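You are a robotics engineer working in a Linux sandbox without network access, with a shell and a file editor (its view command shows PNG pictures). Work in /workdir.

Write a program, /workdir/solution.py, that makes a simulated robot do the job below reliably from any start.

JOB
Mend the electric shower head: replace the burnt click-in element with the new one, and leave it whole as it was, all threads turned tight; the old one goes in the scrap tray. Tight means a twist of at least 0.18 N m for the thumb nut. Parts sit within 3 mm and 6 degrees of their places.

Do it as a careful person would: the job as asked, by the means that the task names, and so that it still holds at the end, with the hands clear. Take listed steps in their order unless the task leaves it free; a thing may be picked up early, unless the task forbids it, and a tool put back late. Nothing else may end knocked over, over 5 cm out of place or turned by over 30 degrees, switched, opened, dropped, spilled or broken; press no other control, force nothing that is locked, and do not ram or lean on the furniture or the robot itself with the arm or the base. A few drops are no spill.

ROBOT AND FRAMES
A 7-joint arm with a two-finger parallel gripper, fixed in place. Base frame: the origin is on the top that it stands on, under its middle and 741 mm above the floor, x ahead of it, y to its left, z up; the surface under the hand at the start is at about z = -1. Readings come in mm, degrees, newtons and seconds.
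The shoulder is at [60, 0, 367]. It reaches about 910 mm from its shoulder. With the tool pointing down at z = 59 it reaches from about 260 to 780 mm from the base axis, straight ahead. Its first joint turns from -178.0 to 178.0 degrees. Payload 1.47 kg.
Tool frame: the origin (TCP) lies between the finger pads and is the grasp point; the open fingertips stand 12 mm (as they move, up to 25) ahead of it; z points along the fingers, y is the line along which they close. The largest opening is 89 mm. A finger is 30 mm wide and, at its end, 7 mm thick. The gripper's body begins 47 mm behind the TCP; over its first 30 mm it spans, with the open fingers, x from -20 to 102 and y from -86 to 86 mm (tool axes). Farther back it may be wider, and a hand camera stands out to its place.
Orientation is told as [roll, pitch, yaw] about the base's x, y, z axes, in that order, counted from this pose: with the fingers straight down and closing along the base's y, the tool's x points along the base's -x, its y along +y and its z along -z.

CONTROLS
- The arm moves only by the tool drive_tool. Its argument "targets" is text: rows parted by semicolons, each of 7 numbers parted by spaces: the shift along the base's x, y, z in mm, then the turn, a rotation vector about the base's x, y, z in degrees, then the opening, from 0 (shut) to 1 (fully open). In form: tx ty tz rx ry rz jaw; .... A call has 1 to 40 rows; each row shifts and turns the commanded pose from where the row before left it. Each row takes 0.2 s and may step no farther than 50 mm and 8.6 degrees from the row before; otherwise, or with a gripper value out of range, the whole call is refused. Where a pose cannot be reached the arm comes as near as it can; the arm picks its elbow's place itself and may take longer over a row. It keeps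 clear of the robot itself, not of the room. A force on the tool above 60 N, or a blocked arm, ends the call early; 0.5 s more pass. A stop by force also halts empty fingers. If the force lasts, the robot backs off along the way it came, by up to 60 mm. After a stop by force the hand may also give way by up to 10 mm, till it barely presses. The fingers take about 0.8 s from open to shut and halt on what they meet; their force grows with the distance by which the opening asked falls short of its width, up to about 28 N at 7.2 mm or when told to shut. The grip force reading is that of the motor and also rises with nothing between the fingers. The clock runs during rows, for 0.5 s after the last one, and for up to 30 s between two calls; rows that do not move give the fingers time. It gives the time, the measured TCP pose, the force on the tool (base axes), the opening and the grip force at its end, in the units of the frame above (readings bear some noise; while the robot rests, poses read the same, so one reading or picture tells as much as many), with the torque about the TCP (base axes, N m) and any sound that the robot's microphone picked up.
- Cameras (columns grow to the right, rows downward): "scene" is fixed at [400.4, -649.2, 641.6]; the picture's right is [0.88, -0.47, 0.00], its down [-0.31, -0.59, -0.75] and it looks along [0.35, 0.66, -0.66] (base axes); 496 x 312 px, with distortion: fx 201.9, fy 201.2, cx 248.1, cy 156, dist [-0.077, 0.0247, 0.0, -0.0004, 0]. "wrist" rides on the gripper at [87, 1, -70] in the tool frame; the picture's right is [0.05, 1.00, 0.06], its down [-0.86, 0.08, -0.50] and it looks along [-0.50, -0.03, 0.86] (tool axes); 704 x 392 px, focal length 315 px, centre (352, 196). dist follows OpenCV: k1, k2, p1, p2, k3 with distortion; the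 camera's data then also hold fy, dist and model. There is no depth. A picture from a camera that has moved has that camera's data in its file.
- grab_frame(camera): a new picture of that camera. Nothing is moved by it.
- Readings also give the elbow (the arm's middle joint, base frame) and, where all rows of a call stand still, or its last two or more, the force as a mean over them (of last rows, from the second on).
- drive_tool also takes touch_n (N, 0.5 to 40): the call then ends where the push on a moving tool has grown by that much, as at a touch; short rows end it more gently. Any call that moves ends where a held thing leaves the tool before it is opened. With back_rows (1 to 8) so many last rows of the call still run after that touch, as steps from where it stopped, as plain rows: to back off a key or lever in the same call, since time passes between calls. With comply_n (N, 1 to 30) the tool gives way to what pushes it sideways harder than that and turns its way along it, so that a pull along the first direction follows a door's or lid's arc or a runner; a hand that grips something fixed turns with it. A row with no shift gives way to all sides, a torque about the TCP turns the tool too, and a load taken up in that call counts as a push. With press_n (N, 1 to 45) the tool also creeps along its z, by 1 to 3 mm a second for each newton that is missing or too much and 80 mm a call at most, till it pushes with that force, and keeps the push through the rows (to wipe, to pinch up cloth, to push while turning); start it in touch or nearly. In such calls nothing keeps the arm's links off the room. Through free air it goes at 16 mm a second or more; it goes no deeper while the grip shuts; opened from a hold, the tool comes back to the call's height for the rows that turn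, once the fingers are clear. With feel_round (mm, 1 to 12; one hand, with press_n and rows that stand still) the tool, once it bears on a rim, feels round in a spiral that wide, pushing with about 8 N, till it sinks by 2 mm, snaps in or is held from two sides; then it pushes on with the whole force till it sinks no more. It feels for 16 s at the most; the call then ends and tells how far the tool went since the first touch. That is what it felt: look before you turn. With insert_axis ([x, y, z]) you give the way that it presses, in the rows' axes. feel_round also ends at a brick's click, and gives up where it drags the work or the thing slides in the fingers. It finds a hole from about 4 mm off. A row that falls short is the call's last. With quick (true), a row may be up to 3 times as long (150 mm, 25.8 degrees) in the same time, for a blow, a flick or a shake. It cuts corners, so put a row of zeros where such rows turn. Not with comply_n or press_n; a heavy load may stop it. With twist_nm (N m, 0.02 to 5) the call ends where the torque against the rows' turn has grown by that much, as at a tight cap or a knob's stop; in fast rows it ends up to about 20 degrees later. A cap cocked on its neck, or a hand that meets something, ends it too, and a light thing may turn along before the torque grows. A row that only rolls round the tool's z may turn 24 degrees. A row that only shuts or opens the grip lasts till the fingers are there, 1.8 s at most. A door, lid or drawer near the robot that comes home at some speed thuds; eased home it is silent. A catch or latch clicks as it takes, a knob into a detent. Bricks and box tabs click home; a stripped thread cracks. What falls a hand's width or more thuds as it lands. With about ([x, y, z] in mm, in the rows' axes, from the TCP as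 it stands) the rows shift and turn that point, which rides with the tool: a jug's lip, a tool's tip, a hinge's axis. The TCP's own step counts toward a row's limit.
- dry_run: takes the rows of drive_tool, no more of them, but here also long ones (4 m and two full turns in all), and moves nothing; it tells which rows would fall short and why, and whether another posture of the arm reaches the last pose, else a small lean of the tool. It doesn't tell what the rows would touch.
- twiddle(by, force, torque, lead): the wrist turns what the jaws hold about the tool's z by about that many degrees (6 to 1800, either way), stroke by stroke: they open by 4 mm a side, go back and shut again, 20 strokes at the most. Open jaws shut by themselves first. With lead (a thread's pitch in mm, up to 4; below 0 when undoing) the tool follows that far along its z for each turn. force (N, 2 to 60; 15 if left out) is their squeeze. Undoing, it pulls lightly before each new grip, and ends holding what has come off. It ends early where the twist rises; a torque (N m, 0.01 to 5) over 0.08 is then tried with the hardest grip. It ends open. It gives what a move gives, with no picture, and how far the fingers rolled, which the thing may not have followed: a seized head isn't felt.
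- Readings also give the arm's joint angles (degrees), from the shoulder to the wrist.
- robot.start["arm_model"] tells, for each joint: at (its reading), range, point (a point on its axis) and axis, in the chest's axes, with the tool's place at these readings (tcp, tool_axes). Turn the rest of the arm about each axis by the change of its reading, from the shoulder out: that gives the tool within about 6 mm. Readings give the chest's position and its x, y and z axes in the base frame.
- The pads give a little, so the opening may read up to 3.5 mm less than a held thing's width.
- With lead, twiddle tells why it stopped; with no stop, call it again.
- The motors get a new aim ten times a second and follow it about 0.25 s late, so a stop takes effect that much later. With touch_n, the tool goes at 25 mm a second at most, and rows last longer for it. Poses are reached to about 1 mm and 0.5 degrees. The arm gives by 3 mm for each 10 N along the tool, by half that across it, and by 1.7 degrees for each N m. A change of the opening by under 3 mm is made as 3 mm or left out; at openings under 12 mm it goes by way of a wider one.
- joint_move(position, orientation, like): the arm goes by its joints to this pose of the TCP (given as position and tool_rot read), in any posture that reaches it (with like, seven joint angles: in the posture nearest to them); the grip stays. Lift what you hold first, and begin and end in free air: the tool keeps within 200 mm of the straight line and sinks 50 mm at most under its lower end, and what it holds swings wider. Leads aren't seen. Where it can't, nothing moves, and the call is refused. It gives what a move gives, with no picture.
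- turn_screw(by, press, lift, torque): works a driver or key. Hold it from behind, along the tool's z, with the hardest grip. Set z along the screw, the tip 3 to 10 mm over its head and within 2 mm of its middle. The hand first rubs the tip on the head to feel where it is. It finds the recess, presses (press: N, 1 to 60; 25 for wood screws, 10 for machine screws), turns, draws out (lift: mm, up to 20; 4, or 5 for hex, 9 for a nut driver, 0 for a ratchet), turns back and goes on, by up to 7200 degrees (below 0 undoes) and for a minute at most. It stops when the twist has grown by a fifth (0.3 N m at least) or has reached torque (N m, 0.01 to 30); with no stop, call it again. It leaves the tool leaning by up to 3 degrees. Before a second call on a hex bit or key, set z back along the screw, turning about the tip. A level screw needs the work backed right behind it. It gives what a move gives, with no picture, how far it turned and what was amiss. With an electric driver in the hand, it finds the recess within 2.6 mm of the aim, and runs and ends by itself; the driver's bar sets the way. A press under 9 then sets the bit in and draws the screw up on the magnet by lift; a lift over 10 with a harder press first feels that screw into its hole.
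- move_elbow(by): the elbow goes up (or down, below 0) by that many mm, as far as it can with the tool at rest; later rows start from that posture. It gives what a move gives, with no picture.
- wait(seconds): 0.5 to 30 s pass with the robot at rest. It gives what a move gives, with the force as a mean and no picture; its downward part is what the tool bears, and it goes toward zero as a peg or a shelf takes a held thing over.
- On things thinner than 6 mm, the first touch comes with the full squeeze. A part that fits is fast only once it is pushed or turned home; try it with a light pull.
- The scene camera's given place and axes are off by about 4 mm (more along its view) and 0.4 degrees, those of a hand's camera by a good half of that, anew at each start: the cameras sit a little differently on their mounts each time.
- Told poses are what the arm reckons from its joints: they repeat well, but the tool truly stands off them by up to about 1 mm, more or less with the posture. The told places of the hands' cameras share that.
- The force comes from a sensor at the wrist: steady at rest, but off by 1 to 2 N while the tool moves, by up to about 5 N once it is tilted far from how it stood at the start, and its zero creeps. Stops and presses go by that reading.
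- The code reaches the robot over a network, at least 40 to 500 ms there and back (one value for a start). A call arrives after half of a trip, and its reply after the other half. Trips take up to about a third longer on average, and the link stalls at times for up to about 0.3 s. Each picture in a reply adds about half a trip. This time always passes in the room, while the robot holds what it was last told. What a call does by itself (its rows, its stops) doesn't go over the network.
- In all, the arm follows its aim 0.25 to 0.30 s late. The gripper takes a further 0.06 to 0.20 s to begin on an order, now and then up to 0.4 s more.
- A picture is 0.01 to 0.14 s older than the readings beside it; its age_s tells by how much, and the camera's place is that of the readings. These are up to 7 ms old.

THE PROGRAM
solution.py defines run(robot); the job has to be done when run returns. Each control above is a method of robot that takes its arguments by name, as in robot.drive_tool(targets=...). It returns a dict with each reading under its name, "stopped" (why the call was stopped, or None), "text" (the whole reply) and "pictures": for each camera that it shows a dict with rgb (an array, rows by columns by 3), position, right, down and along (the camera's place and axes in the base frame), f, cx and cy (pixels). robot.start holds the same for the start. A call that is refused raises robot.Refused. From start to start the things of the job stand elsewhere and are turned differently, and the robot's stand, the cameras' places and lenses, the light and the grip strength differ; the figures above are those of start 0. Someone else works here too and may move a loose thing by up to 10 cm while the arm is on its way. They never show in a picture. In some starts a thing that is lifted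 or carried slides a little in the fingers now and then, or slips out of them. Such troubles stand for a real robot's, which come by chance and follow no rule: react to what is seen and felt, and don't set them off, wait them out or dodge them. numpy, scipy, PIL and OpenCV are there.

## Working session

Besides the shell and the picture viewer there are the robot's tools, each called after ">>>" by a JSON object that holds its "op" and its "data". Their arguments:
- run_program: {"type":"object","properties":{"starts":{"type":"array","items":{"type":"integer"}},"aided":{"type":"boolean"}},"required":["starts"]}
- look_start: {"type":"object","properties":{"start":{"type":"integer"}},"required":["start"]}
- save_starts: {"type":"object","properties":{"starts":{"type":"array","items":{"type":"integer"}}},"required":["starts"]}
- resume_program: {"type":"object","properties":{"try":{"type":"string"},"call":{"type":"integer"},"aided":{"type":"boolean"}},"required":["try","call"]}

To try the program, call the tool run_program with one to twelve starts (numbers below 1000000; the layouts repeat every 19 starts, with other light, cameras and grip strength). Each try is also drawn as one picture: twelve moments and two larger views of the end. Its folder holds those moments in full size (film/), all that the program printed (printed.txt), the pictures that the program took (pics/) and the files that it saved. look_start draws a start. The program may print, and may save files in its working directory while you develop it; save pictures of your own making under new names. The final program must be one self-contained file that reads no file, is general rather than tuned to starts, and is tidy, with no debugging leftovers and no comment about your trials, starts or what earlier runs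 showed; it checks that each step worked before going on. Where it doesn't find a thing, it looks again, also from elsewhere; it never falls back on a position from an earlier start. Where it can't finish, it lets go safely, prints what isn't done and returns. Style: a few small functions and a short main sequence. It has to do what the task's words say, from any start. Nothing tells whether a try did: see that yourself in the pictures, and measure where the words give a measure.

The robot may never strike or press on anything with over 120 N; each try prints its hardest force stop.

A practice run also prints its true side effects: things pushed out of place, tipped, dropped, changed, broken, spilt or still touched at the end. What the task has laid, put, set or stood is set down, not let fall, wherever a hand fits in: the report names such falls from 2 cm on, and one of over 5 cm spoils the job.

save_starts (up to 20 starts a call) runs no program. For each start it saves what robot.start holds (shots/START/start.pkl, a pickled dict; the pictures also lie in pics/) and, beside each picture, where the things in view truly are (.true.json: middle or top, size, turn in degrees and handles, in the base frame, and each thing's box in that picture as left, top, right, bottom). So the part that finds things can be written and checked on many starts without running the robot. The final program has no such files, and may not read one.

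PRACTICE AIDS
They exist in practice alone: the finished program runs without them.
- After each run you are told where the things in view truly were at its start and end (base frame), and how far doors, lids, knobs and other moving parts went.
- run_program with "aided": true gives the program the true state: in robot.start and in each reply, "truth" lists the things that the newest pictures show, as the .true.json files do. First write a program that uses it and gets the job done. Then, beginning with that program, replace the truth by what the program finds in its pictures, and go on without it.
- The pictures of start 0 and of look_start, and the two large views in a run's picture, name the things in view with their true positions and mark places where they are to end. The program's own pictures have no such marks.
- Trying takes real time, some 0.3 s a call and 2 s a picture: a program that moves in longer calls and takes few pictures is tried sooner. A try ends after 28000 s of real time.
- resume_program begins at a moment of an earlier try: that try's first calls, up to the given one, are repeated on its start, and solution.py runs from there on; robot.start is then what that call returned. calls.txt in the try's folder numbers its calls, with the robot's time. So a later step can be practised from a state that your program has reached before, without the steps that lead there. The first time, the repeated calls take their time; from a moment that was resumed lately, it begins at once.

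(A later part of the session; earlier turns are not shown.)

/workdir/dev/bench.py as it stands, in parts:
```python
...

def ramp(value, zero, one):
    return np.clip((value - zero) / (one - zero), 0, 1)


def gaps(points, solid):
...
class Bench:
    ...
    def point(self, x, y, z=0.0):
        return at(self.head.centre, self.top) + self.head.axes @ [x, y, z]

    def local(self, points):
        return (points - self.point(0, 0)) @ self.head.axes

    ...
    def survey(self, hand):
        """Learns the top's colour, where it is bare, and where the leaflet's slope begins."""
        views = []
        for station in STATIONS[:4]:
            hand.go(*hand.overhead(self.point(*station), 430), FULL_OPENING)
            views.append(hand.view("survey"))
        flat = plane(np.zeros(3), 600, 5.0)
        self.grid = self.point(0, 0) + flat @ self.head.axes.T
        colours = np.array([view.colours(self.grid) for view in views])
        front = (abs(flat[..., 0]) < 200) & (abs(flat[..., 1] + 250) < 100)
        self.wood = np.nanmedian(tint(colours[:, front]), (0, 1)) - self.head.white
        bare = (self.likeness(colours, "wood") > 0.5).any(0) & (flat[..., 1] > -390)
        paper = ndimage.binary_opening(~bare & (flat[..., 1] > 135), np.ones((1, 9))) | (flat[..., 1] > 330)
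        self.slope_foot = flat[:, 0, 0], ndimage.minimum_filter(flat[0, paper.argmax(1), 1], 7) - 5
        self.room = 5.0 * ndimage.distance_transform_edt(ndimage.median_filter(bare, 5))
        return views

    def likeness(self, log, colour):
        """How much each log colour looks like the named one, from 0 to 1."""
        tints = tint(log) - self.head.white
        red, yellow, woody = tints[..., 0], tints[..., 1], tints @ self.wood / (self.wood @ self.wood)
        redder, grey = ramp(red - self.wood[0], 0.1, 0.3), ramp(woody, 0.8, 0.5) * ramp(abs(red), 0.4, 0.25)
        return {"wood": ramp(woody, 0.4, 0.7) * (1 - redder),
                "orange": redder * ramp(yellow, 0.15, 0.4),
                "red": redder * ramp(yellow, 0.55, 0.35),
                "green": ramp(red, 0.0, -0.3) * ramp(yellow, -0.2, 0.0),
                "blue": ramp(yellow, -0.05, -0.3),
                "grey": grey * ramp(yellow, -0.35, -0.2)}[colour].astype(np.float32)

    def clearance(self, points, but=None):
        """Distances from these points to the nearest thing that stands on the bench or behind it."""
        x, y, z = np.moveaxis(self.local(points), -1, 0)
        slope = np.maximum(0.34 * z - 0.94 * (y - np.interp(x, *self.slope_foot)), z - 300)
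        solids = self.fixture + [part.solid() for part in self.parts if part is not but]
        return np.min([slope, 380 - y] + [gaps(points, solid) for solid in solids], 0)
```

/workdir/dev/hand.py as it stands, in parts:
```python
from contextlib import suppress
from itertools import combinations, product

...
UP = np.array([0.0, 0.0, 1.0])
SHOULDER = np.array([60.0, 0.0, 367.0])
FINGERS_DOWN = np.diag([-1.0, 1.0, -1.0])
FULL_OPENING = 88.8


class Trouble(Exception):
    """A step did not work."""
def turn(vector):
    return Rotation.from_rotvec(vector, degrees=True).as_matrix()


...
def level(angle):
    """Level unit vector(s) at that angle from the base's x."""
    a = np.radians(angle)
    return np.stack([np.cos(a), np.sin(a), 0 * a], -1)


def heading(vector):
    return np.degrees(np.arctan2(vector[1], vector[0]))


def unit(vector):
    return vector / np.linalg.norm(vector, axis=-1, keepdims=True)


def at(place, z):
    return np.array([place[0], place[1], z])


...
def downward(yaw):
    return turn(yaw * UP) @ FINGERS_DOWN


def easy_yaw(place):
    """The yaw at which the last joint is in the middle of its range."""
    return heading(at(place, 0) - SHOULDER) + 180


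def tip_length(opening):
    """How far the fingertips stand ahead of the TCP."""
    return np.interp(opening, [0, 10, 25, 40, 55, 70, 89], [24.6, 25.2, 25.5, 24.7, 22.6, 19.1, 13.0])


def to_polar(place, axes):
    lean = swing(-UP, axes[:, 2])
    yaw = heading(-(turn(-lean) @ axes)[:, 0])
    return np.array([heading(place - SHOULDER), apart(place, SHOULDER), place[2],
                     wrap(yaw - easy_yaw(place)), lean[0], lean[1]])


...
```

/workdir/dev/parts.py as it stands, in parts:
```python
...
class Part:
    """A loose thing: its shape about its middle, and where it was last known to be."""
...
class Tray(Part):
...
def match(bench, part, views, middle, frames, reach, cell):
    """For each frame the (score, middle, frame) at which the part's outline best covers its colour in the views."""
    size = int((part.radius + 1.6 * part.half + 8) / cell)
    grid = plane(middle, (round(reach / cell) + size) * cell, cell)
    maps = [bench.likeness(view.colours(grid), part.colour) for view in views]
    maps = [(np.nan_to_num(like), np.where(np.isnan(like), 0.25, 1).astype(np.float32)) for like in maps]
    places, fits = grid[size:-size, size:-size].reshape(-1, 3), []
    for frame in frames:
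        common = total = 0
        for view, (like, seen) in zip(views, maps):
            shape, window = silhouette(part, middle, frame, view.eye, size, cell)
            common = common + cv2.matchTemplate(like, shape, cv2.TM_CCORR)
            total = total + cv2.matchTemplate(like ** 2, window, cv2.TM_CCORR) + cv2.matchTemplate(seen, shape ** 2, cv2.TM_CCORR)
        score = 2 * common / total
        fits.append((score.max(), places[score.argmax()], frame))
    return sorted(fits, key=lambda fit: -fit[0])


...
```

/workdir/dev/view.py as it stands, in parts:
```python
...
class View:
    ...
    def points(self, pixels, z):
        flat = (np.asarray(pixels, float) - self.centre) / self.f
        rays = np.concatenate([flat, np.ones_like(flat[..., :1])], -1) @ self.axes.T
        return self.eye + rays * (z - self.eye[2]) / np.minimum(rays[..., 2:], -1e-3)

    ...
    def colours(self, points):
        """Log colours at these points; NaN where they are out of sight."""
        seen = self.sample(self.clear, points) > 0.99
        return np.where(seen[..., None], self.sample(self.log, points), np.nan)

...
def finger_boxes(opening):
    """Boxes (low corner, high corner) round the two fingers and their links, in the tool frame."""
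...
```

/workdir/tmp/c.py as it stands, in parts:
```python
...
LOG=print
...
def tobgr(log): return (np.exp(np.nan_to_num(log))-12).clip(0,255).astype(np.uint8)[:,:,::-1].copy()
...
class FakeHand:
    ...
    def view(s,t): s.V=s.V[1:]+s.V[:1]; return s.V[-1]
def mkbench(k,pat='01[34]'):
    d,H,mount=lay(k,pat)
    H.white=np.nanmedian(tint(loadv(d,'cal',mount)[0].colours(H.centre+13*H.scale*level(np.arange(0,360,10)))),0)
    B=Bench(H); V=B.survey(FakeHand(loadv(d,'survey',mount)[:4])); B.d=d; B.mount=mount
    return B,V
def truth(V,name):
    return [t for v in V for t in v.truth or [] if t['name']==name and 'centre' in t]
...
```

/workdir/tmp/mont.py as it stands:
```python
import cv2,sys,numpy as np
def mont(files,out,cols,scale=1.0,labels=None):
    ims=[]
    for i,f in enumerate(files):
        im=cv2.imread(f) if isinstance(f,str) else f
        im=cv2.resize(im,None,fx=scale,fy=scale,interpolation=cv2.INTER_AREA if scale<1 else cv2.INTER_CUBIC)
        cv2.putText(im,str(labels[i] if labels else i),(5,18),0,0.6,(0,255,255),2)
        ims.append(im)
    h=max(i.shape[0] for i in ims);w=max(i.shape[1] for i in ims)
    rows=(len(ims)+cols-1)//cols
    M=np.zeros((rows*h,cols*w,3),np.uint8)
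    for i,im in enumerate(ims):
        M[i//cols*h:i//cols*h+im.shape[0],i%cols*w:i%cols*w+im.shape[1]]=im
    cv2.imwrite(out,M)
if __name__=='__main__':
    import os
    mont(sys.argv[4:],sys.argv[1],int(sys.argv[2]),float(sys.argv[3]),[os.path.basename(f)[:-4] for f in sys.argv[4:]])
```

View /workdir/tmp/m1.png

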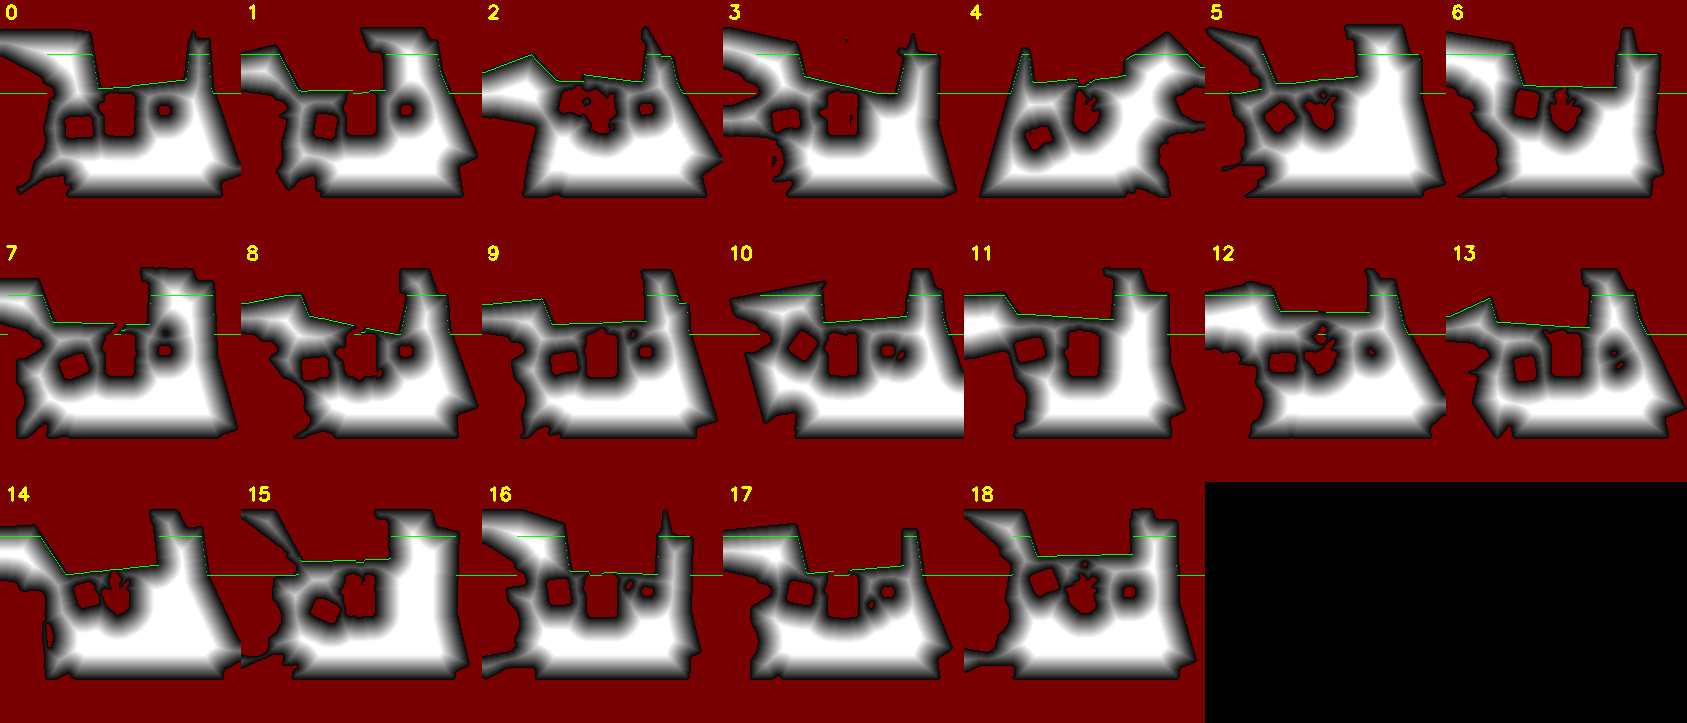

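```bash
cd /workdir && python - <<'EOF'
p='/workdir/dev/bench.py'; s=open(p).read()
s=s.replace('''    def likeness(self, log, colour):''','''    def covers(self, points):
        x, y, _ = np.moveaxis(self.local(points), -1, 0)
        return (y > FRONT_EDGE) & (y < np.interp(x, *self.slope_foot) + 15) & (np.hypot(points[..., 0], points[..., 1]) > 150)

    def likeness(self, log, colour):''')
s=s.replace("(flat[..., 1] > -390)","(flat[..., 1] > FRONT_EDGE)").replace("slope, 380 - y","slope, WALL - y").replace("flat[..., 1] > 330","flat[..., 1] > WALL - 50")
s=s.replace("\n\n\ndef ramp","\nFRONT_EDGE, WALL = -385, 380\n\n\ndef ramp")
open(p,'w').write(s)
p='/workdir/dev/parts.py'; s=open(p).read()
s=s.replace("maps = [bench.likeness(view.colours(grid), part.colour) for view in views]","maps = [bench.likeness(view.colours(grid), part.colour) * bench.covers(grid) for view in views]")
open(p,'w').write(s)
EOF
cat > dev/plan.py <<'EOF'


# ---------------------------------------------------------------- planning

def box_balls(low, high, step, radius=0.0):
    spans = [np.linspace(a + radius, b - radius, int(np.ceil((b - a - 2 * radius) / step)) + 1) for a, b in zip(low, high)]
    return np.array([[*point, radius] for point in product(*spans)])


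@lru_cache
def hand_balls(opening):
    """Balls (centre, radius) that fill the fingers, the gripper's body, the camera and the wrist, in the tool frame."""
    sizes = ((6, 0), (8, 2), (14, 4), (16, 4)) * 2
    return np.vstack([box_balls(*box, *size) for box, size in zip(finger_boxes(opening), sizes)] +
                     [box_balls((-24, -55, -110), (110, 55, -45), 18, 12), box_balls((-45, -70, -140), (45, 70, -74), 22, 18),
                      [[0, 0, z, 58] for z in range(-150, -280, -25)]])


def balls_at(place, axes, opening, load=np.zeros((0, 4))):
    """The hand, its load and the near end of the forearm as balls in the base frame."""
    balls = np.vstack([hand_balls(round(opening)), load])
    wrist = place - 247 * axes[:, 2]
    forearm = wrist + np.outer([50, 100, 150], unit(SHOULDER + 100 * UP - wrist))
    return np.vstack([place + balls[:, :3] @ axes.T, forearm]), np.r_[balls[:, 3], 60, 60, 60]


def room_at(bench, place, axes, opening, but=None, load=np.zeros((0, 4))):
    """How far the hand is from the things on the bench, and from its top."""
    centres, radii = balls_at(place, axes, opening, load)
    return (bench.clearance(centres, but) - radii).min(), (centres[:, 2] - radii).min() - bench.top


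def strain(place, axes):
    """How awkward a pose is for the arm; infinite where it is out of reach."""
    wrist = place - 247 * axes[:, 2] - SHOULDER
    along = wrist @ axes[:, 2]
    stretch = np.hypot(along, np.sqrt(wrist @ wrist - along ** 2) - 76)
    inner = np.hypot(wrist[0], wrist[1])
    twist, *lean = to_polar(place, axes)[3:]
    twist, lean = abs(twist) / 120, np.linalg.norm(lean) / 60
    if stretch > 638 or inner < 205 or twist > 1.15:
        return np.inf
    return twist ** 2 + lean ** 2 + 4 * (twist * lean) ** 2 + ramp(stretch, 590, 640) + ramp(inner, 270, 200)


def effort(bench, part, place, axes, opening, way=UP):
    """The cost of coming in to this pose from the direction `way`; infinite where it can't be done."""
    cost = max(strain(place, axes), strain(place + 45 * way, axes))
    for offset in (0 * way, 22 * way, 45 * way, 45 * way + 35 * UP, 45 * way + 70 * UP):
        if cost < np.inf:
            room, height = room_at(bench, place + offset, axes, opening, part)
            cost += np.inf if room < 1 or height < 0.5 else 4 / room * (1 if offset.any() else 2)
    return cost


def tip_depth(axes, width):
    """How far the lowest corner of the fingertips is under the TCP."""
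    return 15 * abs(axes[2, 0]) - tip_length(width) * axes[2, 2]


def upright_grips(part):
    """Grips (penalty, place, axes, width, opening) on a standing part; a leaning hand is only for moving it to a better place."""
    for twist, lean in product(range(-90, 91, 30), (0, -20, 20, 40, 55)):
        axes = turn(lean * level(easy_yaw(part.middle) + twist + 90)) @ downward(easy_yaw(part.middle) + twist)
        pinch = part.middle + (part.grip_height - tip_length(part.width) + 11) * UP
        yield (8 if lean else 0), pinch - (tip_length(part.width) - 11) * axes[:, 2], axes, part.width, part.width + 18


def lying_grips(part, top):
    """Grips on a lying element: across its coil, clear of the flange, or from end to end."""
    pin, s = heading(part.frame[:, 2]), part.scale
    for turned, lean, spare in product((0, 180), range(-45, 61, 15), (18, 8)):
        axes = turn(lean * level(pin + 90)) @ downward(pin + turned)
        place = at(part.middle + np.interp(lean, [-30, 0, 30], [2, 5, 15]) * level(pin), top + 2 + tip_depth(axes, part.width))
        yield (0 if (turned, lean) == (0, 60) else 3) + 9 / spare, place, axes, part.width, part.width + spare
    for turned, lean, aside in product((90, -90), range(-45, 46, 15), (0, -6, 6, -11, 11)):
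        axes = turn(lean * level(pin)) @ downward(pin + turned)
        pinch = part.middle - aside * axes[:, 0]
        depth = (top + 2 + tip_depth(axes, 50 * s) - pinch[2]) / -axes[2, 2]
        if depth < tip_length(50 * s) - 5:
            yield 4 + (aside / 8) ** 2, pinch - depth * axes[:, 2], axes, 50 * s, 50 * s + 9


def best_grip(bench, part):
    """The easiest Grip on the part where it now rests."""
    grips = upright_grips(part) if part.upright else lying_grips(part, bench.top)
    best = np.inf, None
    for penalty, place, axes, width, opening in sorted(grips, key=lambda g: g[0] + strain(*g[1:3])):
        for extra, way in ((0, UP), (0.5, -axes[:, 2])):
            if penalty + extra + strain(place, axes) < best[0]:
                cost = penalty + extra + effort(bench, part, place, axes, opening, way)
                best = min(best, (cost, Grip(place, axes, width, opening, way)), key=lambda b: b[0])
    LOG("grip cost", part.name, best[0])
    if best[1] is None:
        raise Trouble(f"the {part.name} lies where the hand can't get at it")
    return best[1]


def share_out_bench(bench, parts):
    """Gives each part a bare place near the head, with room for the hand round it."""
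    radius = np.hypot(*np.moveaxis(bench.grid - SHOULDER, -1, 0)[:2])
    distance = np.linalg.norm(bench.local(bench.grid), axis=-1)
    low = np.minimum(bench.room, bench.clearance(bench.grid + 10 * UP))
    high = bench.clearance(bench.grid + 110 * UP)
    for part in parts:
        farthest = 490 if "element" in part.name else 640
        spare = np.min([low - max(part.radius + 15, part.width / 2 + 38), high - 112, radius - 275, farthest - radius], 0)
        part.park = bench.grid.reshape(-1, 3)[(20 * np.minimum(spare, 0) + np.minimum(spare, 15) * 2 - distance).argmax()]
        if spare.max() < -12:
            raise Trouble(f"there is no room on the bench for the {part.name}")
        away = np.linalg.norm(bench.grid - part.park, axis=-1) - part.radius
        low = np.minimum(low, away - max(0, 35 - part.radius))
        high = np.minimum(high, away) if part.name in ("chamber", "strainer") else high
EOF
python - <<'EOF'
p='/workdir/dev/hand.py'; s=open(p).read()
s=s.replace("from contextlib import suppress\nfrom itertools import combinations, product","from collections import namedtuple\nfrom contextlib import suppress\nfrom functools import lru_cache\nfrom itertools import product")
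s=s.replace('FULL_OPENING = 88.8\n','FULL_OPENING = 88.8\n\nGrip = namedtuple("Grip", "place axes width opening way")\n')
open(p,'w').write(s)
EOF
cat > tmp/t8.py <<'EOF'
exec(open('/workdir/tmp/c.py').read())
R=pickle.load(open('/workdir/tmp/poses.pkl','rb'))
ims=[];lab=[]
for k in range(19):
    B,V=mkbench(k); H=B.head; E=Part('new element',H); T=Tray(); t0=time.time()
    (_,E.middle,E.frame),(_,T.middle,T.frame)=R[k]; E.middle=at(truth(V,'new element')[0]['centre'],E.middle[2]); B.parts=[T]
    P=[Part(n,H) for n in ('spray plate','chamber','strainer')]+[E]+[Part(n,H) for n in ('restrictor','spacer','thumb nut','thumb nut','thumb nut')]
    xs=np.arange(-450,400,2.); ys=np.arange(330,-420,-2.); X,Y=np.meshgrid(xs,ys); G=np.stack([X,Y,0*X+10],-1)@H.axes.T+B.point(0,0)
    im=tobgr(np.nanmedian([v.colours(G) for v in V],0)); px=lambda p:tuple(int(v) for v in ((B.local(p)[0]+450)/2,(330-B.local(p)[1])/2))
    try:
        share_out_bench(B,P)
        for p in P: cv2.circle(im,px(p.park),int(p.radius/2),(255,255,255) if p is not E else (0,0,255),2)
        g=best_grip(B,E); q=to_polar(g.place,g.axes)
        print(k,'r %.0f twist %.0f lean %.0f w %.0f o %.0f'%(q[1],q[3],np.hypot(*q[4:]),g.width,g.opening),g.way,np.array(room_at(B,g.place,g.axes,g.opening)),'%.1fs'%(time.time()-t0))
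        c,r=balls_at(g.place,g.axes,g.opening)
        for p in c[c[:,2]<110]: cv2.circle(im,px(p),0,(255,255,0) if p[2]<30 else (255,0,0))
    except Trouble as e: print(k,e)
    ims.append(im); lab.append(k)
mont(ims,'/workdir/tmp/m1.png',5,0.9,lab)
EOF
python tmp/t8.py
```

```text
grip cost new element 4.018972118221068
0 r 514 twist -66 lean 0 w 23 o 41 [0. 0. 1.] [102.49   2.9 ] 0.3s
grip cost new element 4.225313332011766
1 r 585 twist -5 lean 15 w 24 o 42 [0. 0. 1.] [26.72  3.03] 0.2s
grip cost new element inf
2 the new element lies where the hand can't get at it
grip cost new element 4.97592125587629
3 r 541 twist -46 lean 0 w 54 o 63 [0. 0. 1.] [20.06  4.06] 0.2s
grip cost new element 4.405746686953206
4 r 242 twist -21 lean 0 w 25 o 43 [0. 0. 1.] [44.73  3.2 ] 0.2s
grip cost new element 5.072273657361898
5 r 606 twist -21 lean 15 w 50 o 59 [0. 0. 1.] [21.47  3.57] 0.2s
grip cost new element 3.959114207669758
6 r 612 twist 7 lean 0 w 24 o 42 [0. 0. 1.] [39.    3.07] 0.2s
grip cost new element inf
7 the new element lies where the hand can't get at it
grip cost new element 5.531866679553673
8 r 462 twist -34 lean 15 w 56 o 65 [0. 0. 1.] [11.66  4.13] 0.2s
grip cost new element 5.246956039561653
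9 r 672 twist -57 lean 0 w 49 o 58 [0. 0. 1.] [24.73  3.48] 0.2s
grip cost new element inf
10 the new element lies where the hand can't get at it
grip cost new element 5.605426691383791
11 r 407 twist -27 lean 15 w 23 o 41 [0. 0. 1.] [6.09 2.87] 0.2s
grip cost new element 5.92634545821733
12 r 311 twist -94 lean 15 w 50 o 59 [0. 0. 1.] [17.02  3.55] 0.2s
grip cost new element inf
13 the new element lies where the hand can't get at it
grip cost new element inf
14 the new element lies where the hand can't get at it
grip cost new element 4.005914707544788
15 r 705 twist 27 lean 15 w 25 o 43 [0. 0. 1.] [46.6   3.17] 0.2s
grip cost new element inf
16 the new element lies where the hand can't get at it
grip cost new element 5.050671497961401
17 r 649 twist -32 lean 0 w 51 o 60 [0. 0. 1.] [16.51  3.79] 0.2s
grip cost new element 8.3327118998535
18 r 565 twist -28 lean 30 w 24 o 42 [ 0.5  -0.02  0.87] [4.2  2.92] 0.2s
```

View /workdir/tmp/m1.png

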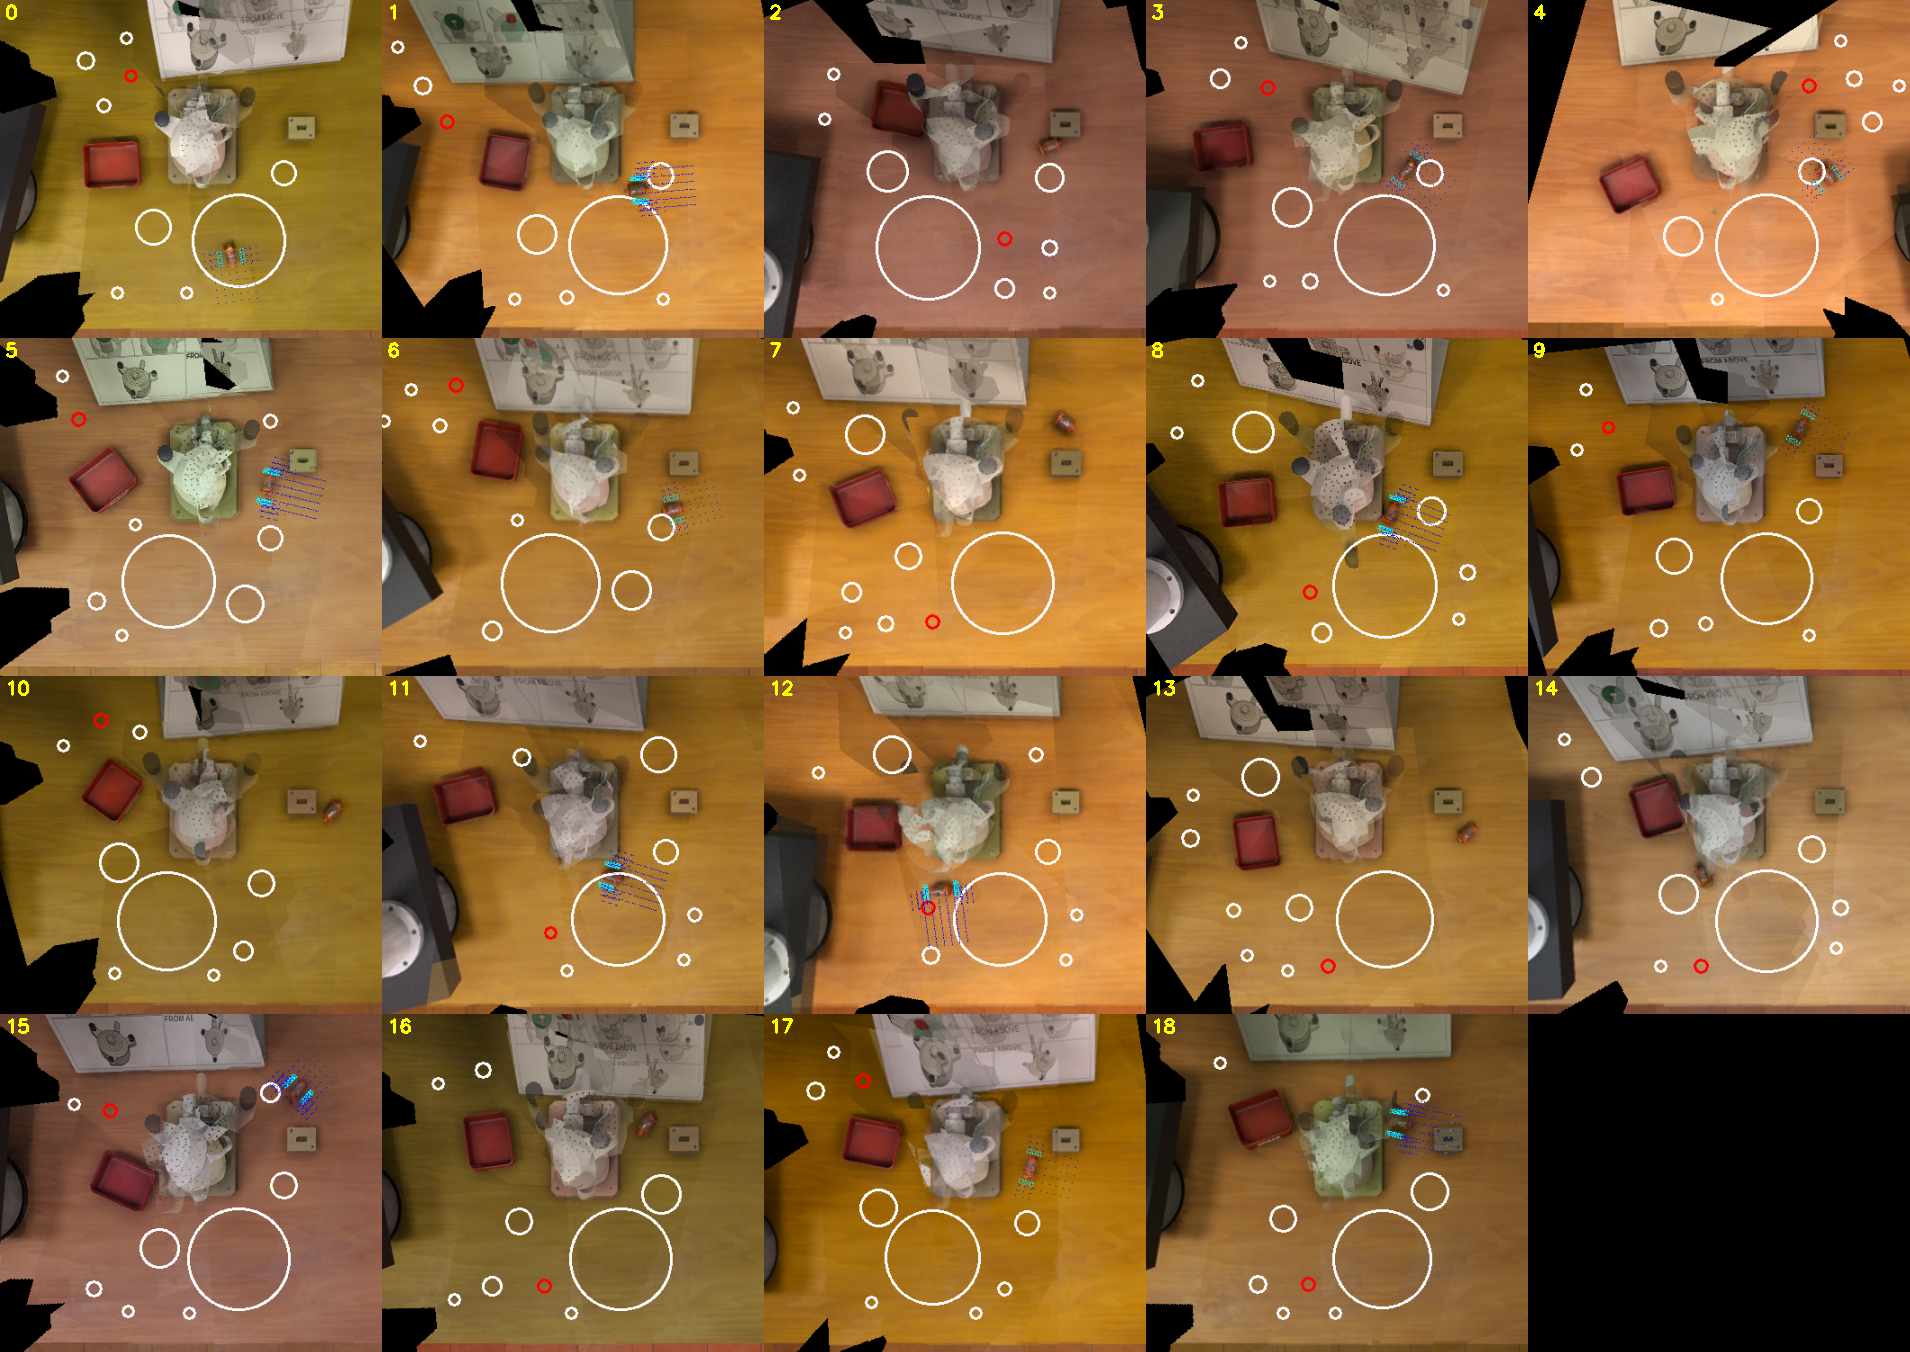

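```bash
cd /workdir && python - <<'EOF'
import pickle
s=pickle.load(open('/workdir/shots/19/start.pkl','rb'))
m=s['arm_model']; print(m if not isinstance(m,dict) else {k:v for k,v in m.items()})
p='/workdir/dev/plan.py'; s=open(p).read()
a=s.index("    for turned, lean, aside in product((90, -90)"); b=s.index("def best_grip")
s=s[:a]+'''    for turned, slant in product((90, -90), (0, -20, 20, -38, 38, -55, 55)):
        points = np.vstack(part.pieces) @ part.frame.T
        across = points @ level(pin + turned + slant + 90)
        width, ends = np.ptp(across), [points[across > across.max() - 1].mean(0), points[across < across.min() + 1].mean(0)]
        for lean, aside in product(range(-50, 51, 10), (0, -6, 6, -11, 11)):
            axes = turn(lean * level(pin + turned + slant + 90)) @ downward(pin + turned + slant)
            pinch = part.middle + at(np.mean(ends, 0), 0) - aside * axes[:, 0]
            depth = (top + 2 + tip_depth(axes, width) - pinch[2]) / -axes[2, 2]
            margin = min(tip_length(width) - depth, 15 - abs(aside))
            if margin > 3.5:
                yield 4 + abs(slant) / 12 + 8 / margin, pinch - depth * axes[:, 2], axes, width, width + 9


'''+s[b:]
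s=s.replace("pin, s = heading(part.frame[:, 2]), part.scale","pin = heading(part.frame[:, 2])").replace("or from end to end.","or else from end to end or corner to corner.")
s=s.replace("stretch > 638","stretch > 645")
s=s.replace("distance = np.linalg.norm(bench.local(bench.grid), axis=-1)","distance = np.linalg.norm(bench.grid - bench.point(0, -100), axis=-1)")
open(p,'w').write(s)
EOF
python tmp/t8.py | grep -v "^grip"
```

```text
{'at': [43.92, -10.59, 5.93, 128.75, 1.23, 61.83, -130.81], 'range': [[-175.0, 175.0], [-116.0, 118.0], [-175.0, 175.0], [-3.0, 181.0], [-175.0, 175.0], [-95.0, 178.0], [-175.0, 175.0]], 'point': [[60.0, 0.0, 0.0], [60.0, 0.0, 0.0], [21.2, -37.4, 288.0], [54.4, 2.2, 297.6], [274.5, 259.3, 204.0], [274.5, 259.3, 204.0], [324.1, 316.8, 107.0]], 'axis': [[0.0, 0.0, 1.0], [-0.6937, 0.7203, 0.0], [-0.1324, -0.1275, 0.983], [-0.7631, 0.646, -0.019], [0.5762, 0.6668, -0.4727], [-0.7566, 0.6538, 0.0], [-0.0004, -0.0005, -1.0]], 'slides': [False, False, False, False, False, False, False], 'tcp': [324.1, 316.7, -42.8], 'tool_axes': [[-1.0, 0.0004, 0.0004], [0.0004, 1.0, -0.0005], [-0.0004, -0.0005, -1.0]]}
0 r 514 twist -66 lean 0 w 23 o 41 [0. 0. 1.] [102.49   2.9 ] 0.3s
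1 r 585 twist -5 lean 15 w 24 o 42 [0. 0. 1.] [26.72  3.03] 0.3s
2 r 622 twist 74 lean 10 w 57 o 66 [0. 0. 1.] [5.37 4.13] 0.5s
3 r 541 twist -46 lean 0 w 54 o 63 [0. 0. 1.] [20.09  3.95] 0.3s
4 r 242 twist -21 lean 0 w 25 o 43 [0. 0. 1.] [44.73  3.2 ] 0.3s
5 r 599 twist -21 lean 10 w 51 o 60 [0. 0. 1.] [27.45  3.73] 0.3s
6 r 612 twist 7 lean 0 w 24 o 42 [0. 0. 1.] [39.    3.07] 0.3s
7 r 825 twist -9 lean 40 w 50 o 59 [0. 0. 1.] [2.7  3.22] 0.3s
8 r 466 twist -33 lean 10 w 56 o 65 [0. 0. 1.] [15.84  3.99] 0.3s
9 r 674 twist -57 lean 10 w 50 o 59 [0. 0. 1.] [21.5   3.59] 0.3s
10 r 811 twist -35 lean 40 w 54 o 63 [0. 0. 1.] [18.73  3.55] 0.3s
11 r 407 twist -27 lean 15 w 23 o 41 [0. 0. 1.] [6.09 2.87] 0.3s
12 r 311 twist -93 lean 10 w 51 o 60 [0. 0. 1.] [13.26  3.71] 0.3s
13 r 824 twist 27 lean 45 w 24 o 42 [0. 0. 1.] [13.62  2.75] 0.3s
14 r 328 twist -132 lean 10 w 55 o 64 [0. 0. 1.] [10.66  4.  ] 0.4s
15 r 705 twist 27 lean 15 w 25 o 43 [0. 0. 1.] [46.6   3.17] 0.3s
16 r 639 twist -14 lean 10 w 50 o 59 [0. 0. 1.] [13.93  3.54] 0.5s
17 r 649 twist -32 lean 0 w 51 o 60 [0. 0. 1.] [16.52  3.69] 0.3s
18 r 565 twist -28 lean 30 w 24 o 42 [ 0.5  -0.02  0.87] [4.2  2.92] 0.4s
```

```bash
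cd /workdir && tail -22 runs/020_start0/solution.py | cut -c1-230; cat runs/020_start0/log.txt runs/020_start0/printed.txt 2>/dev/null | cut -c1-175 | head -48
```

```text
    h=Hand(robot); h.mount=np.array([1.21,1.76,2.99,0.07,0.05,0.31]); T=-0.8; h.opening=0
    h.line(at(C,92),2)
    for dx,dy,a in ((0,3,0),(2.5,-2,5)):
        p=C+dx*level(14)+dy*level(104)
        h.go(at(p,92),downward(Y+a)); print('---',dx,dy,a)
        h.rise(-16,1,touch_n=2); show(h,'touch')
        h.drive([h.still()]*2,press_n=8,feel_round=5); show(h,'feel'); print(h.now['text'][-400:]); tr(h,'in','burnt')
        h.line(at(h.aim,92),2); show(h,'up')
    for dx,dy,a in ((0,0,25),(0,1,-25)):
        p=C+dx*level(14)+dy*level(104)
        h.go(at(p,92),downward(Y+a)); print('---',dx,dy,a)
        h.rise(-16,1,touch_n=2); show(h,'touch')
        h.drive([[0,0,0,0,0,-np.sign(a)*1.5,0]]*33,press_n=5,twist_nm=0.05); show(h,'turn'); tr(h,'in','burnt')
        h.drive([h.still()]*5,press_n=8); show(h,'press'); tr(h,'in','burnt')
        h.line(at(h.aim,92),2); show(h,'up')
    y=tr(h,'in','burnt')[0]['yaw']
    h.go(at(C+1.3*level(104),92),turn((14-y)*UP)@h.axes); print('--- comply')
    h.rise(-16,1,comply_n=1.5); show(h,'comply'); tr(h,'in','burnt')
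    for f in (12,16,20,25,30,35):
        h.drive([h.still()]*5,press_n=f); show(h,'press %d'%f)
    tr(h,'in','burnt')
    h.drive([h.still()]*2); show(h,'still')
--- 0 3 0
touch t 444.9 p 453.9 214.3 85.0 d 1.1 -0.2 0.0 rot -0.1 0.2 -166.0 F -0.3 -0.4 0.4 T 0.05 -0.04 0.0 w 23.2 j7 33 stopped in row 9: TOUCH's line, as far along as the tool got 
feel t 451.4 p 451.9 211.2 79.0 d 0.0 0.0 0.0 rot -0.2 0.3 -166.0 F -0.5 -0.6 1.9 T 0.06 -0.01 0.0 w 23.2 j7 34 stopped in row 2: it sank and bears again, or is held from two 
s: [1.3, 26.7, 24.3, 132.9, -26.4, 24.4, 33.5]
elbow: [234.1, 25.1, 607.1]
joints allow a turn about the tool's z of: [210.0, -230.0]
the tool went since the first touch: [-3.1, -3.1, -6.0]
chest position: [0.1, 0.1, 366.7]
chest axes: [[1.0, 0.0, 0.0], [0.0, 1.0, 0.0], [0.0, 0.0, 1.0]]
stopped in row 2: it sank and bears again, or is held from two sides; the commanded pose is now the measured one
     truth in burnt click-in element [453.0, 211.0, 60.0] [28.0, 28.0, 50.0] 14.0 1 [35.0, 85.0]
up t 453.4 p 451.8 211.5 92.6 d -0.1 0.3 0.6 rot -0.2 0.4 -166.0 F -0.2 -0.5 -0.2 T 0.06 -0.03 0.0 w 23.2 j7 32  
--- 2.5 -2 5
touch t 457.5 p 457.9 210.7 85.1 d 1.5 0.4 0.0 rot -0.2 0.4 -161.0 F -0.1 -0.6 0.5 T 0.09 -0.02 0.0 w 23.2 j7 28 stopped in row 10: TOUCH's line, as far along as the tool got 
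feel t 466.5 p 464.9 207.1 85.1 d 0.0 0.0 0.0 rot 0.2 0.5 -162.4 F 0.3 -1.8 8.1 T 0.01 0.0 0.01 w 23.2 j7 28  
rce: [-1.15, 1.02, 7.83]
wrist_torque: [0.01, 0.0, 0.01]
width: 23.2
gripper_force: 28.2
joint angles: [0.3, 26.8, 24.6, 131.1, -25.9, 26.0, 28.5]
elbow: [234.9, 22.9, 607.1]
joints allow a turn about the tool's z of: [210.0, -230.0]
the tool went since the first touch: [6.0, -4.2, -0.1]
chest position: [0.1, 0.1, 366.7]
chest axes: [[1.0, 0.0, 0.0001], [0.0, 1.0, 0.0001], [-0.0001, -0.0001, 1.0]]
     truth in burnt click-in element [466.0, 207.0, 66.0] [28.0, 28.0, 50.0] 17.0 1 [41.0, 91.0]
up t 467.9 p 462.7 206.4 88.2 d -2.2 -0.7 -3.8 rot 0.2 0.5 -162.4 F -0.1 -0.5 -0.1 T 0.07 -0.01 0.0 w 23.2 j7 28  
--- 0 0 25
touch t 470.8 p 451.6 211.4 84.9 d 0.9 0.6 0.0 rot -0.3 -0.2 -141.0 F -0.2 -0.5 0.4 T 0.07 -0.03 0.0 w 23.2 j7 10 stopped in row 6: TOUCH's line, as far along as the tool got 
turn t 475.7 p 451.7 211.4 78.8 d 0.0 0.0 0.0 rot -0.3 0.0 -168.8 F 1.0 0.3 1.0 T 0.06 -0.07 0.01 w 23.2 j7 34 stopped in row 21: the torque grew by the amount asked; the comm
     truth in burnt click-in element [453.0, 211.0, 60.0] [28.0, 28.0, 50.0] 11.0 0 [35.0, 85.0]
press t 477.4 p 452.4 211.7 78.8 d 0.0 0.0 0.0 rot -0.3 0.0 -168.8 F -1.1 -0.8 7.3 T 0.03 0.02 0.01 w 23.2 j7 34  
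     truth in burnt click-in element [454.0, 211.0, 60.0] [28.0, 28.0, 50.0] 11.0 0 [35.0, 85.0]
up t 480.2 p 451.5 211.4 88.3 d -0.9 -0.3 -3.7 rot -0.3 0.0 -168.8 F 0.0 -0.5 -0.4 T 0.07 0.0 0.0 w 23.2 j7 33  
--- 0 1 -25
touch t 483.1 p 451.6 212.6 85.1 d 0.2 0.1 0.0 rot -0.4 -0.1 169.3 F -0.3 -0.5 0.5 T 0.06 -0.05 0.0 w 23.2 j7 52 stopped in row 6: TOUCH's line, as far along as the tool got 
turn t 488.7 p 452.3 212.0 78.8 d 0.0 0.0 0.0 rot -0.2 -0.4 -163.9 F -0.1 -1.7 0.7 T 0.04 -0.05 -0.01 w 23.2 j7 30 stopped in row 20: the torque grew by the amount asked; the 
     truth in burnt click-in element [453.0, 211.0, 60.0] [28.0, 28.0, 50.0] 16.0 0 [35.0, 85.0]
press t 490.4 p 452.7 212.1 78.7 d 0.0 0.0 0.0 rot -0.2 -0.4 -164.0 F -1.8 -2.4 5.5 T 0.02 0.03 -0.02 w 23.2 j7 30  
     truth in burnt click-in element [454.0, 212.0, 60.0] [28.0, 28.0, 50.0] 16.0 0 [35.0, 85.0]
up t 492.4 p 452.2 211.9 89.3 d -0.5 -0.2 -2.7 rot -0.3 -0.4 -163.9 F 0.0 -0.5 -0.4 T 0.07 -0.01 0.0 w 23.2 j7 28  
     truth in burnt click-in element [453.0, 212.0, 70.0] [28.0, 28.0, 50.0] 16.0 0 [45.0, 95.0]
--- comply
comply t 497.0 p 452.5 212.1 78.6 d 0.0 0.0 0.0 rot -0.2 -0.1 -165.8 F -2.9 -2.8 11.7 T 0.0 0.08 0.0 w 23.2 j7 31  
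     truth in burnt click-in element [454.0, 212.0, 60.0] [28.0, 28.0, 50.0] 14.0 0 [34.0, 85.0]
press 12 t 498.7 p 452.5 212.1 78.6 d 0.0 0.0 0.0 rot -0.2 -0.1 -165.8 F -2.9 -2.8 11.8 T 0.01 0.08 0.0 w 23.2 j7 31  
press 16 t 500.2 p 451.9 211.9 77.6 d 0.0 0.0 0.0 rot 0.0 -0.1 -165.8 F -4.6 -3.7 16.7 T -0.13 0.08 -0.01 w 23.2 j7 32  snap
press 20 t 501.8 p 451.9 211.9 77.6 d 0.0 0.0 0.0 rot 0.0 -0.1 -165.8 F -5.5 -4.4 19.2 T -0.12 0.11 -0.01 w 23.2 j7 32  
```

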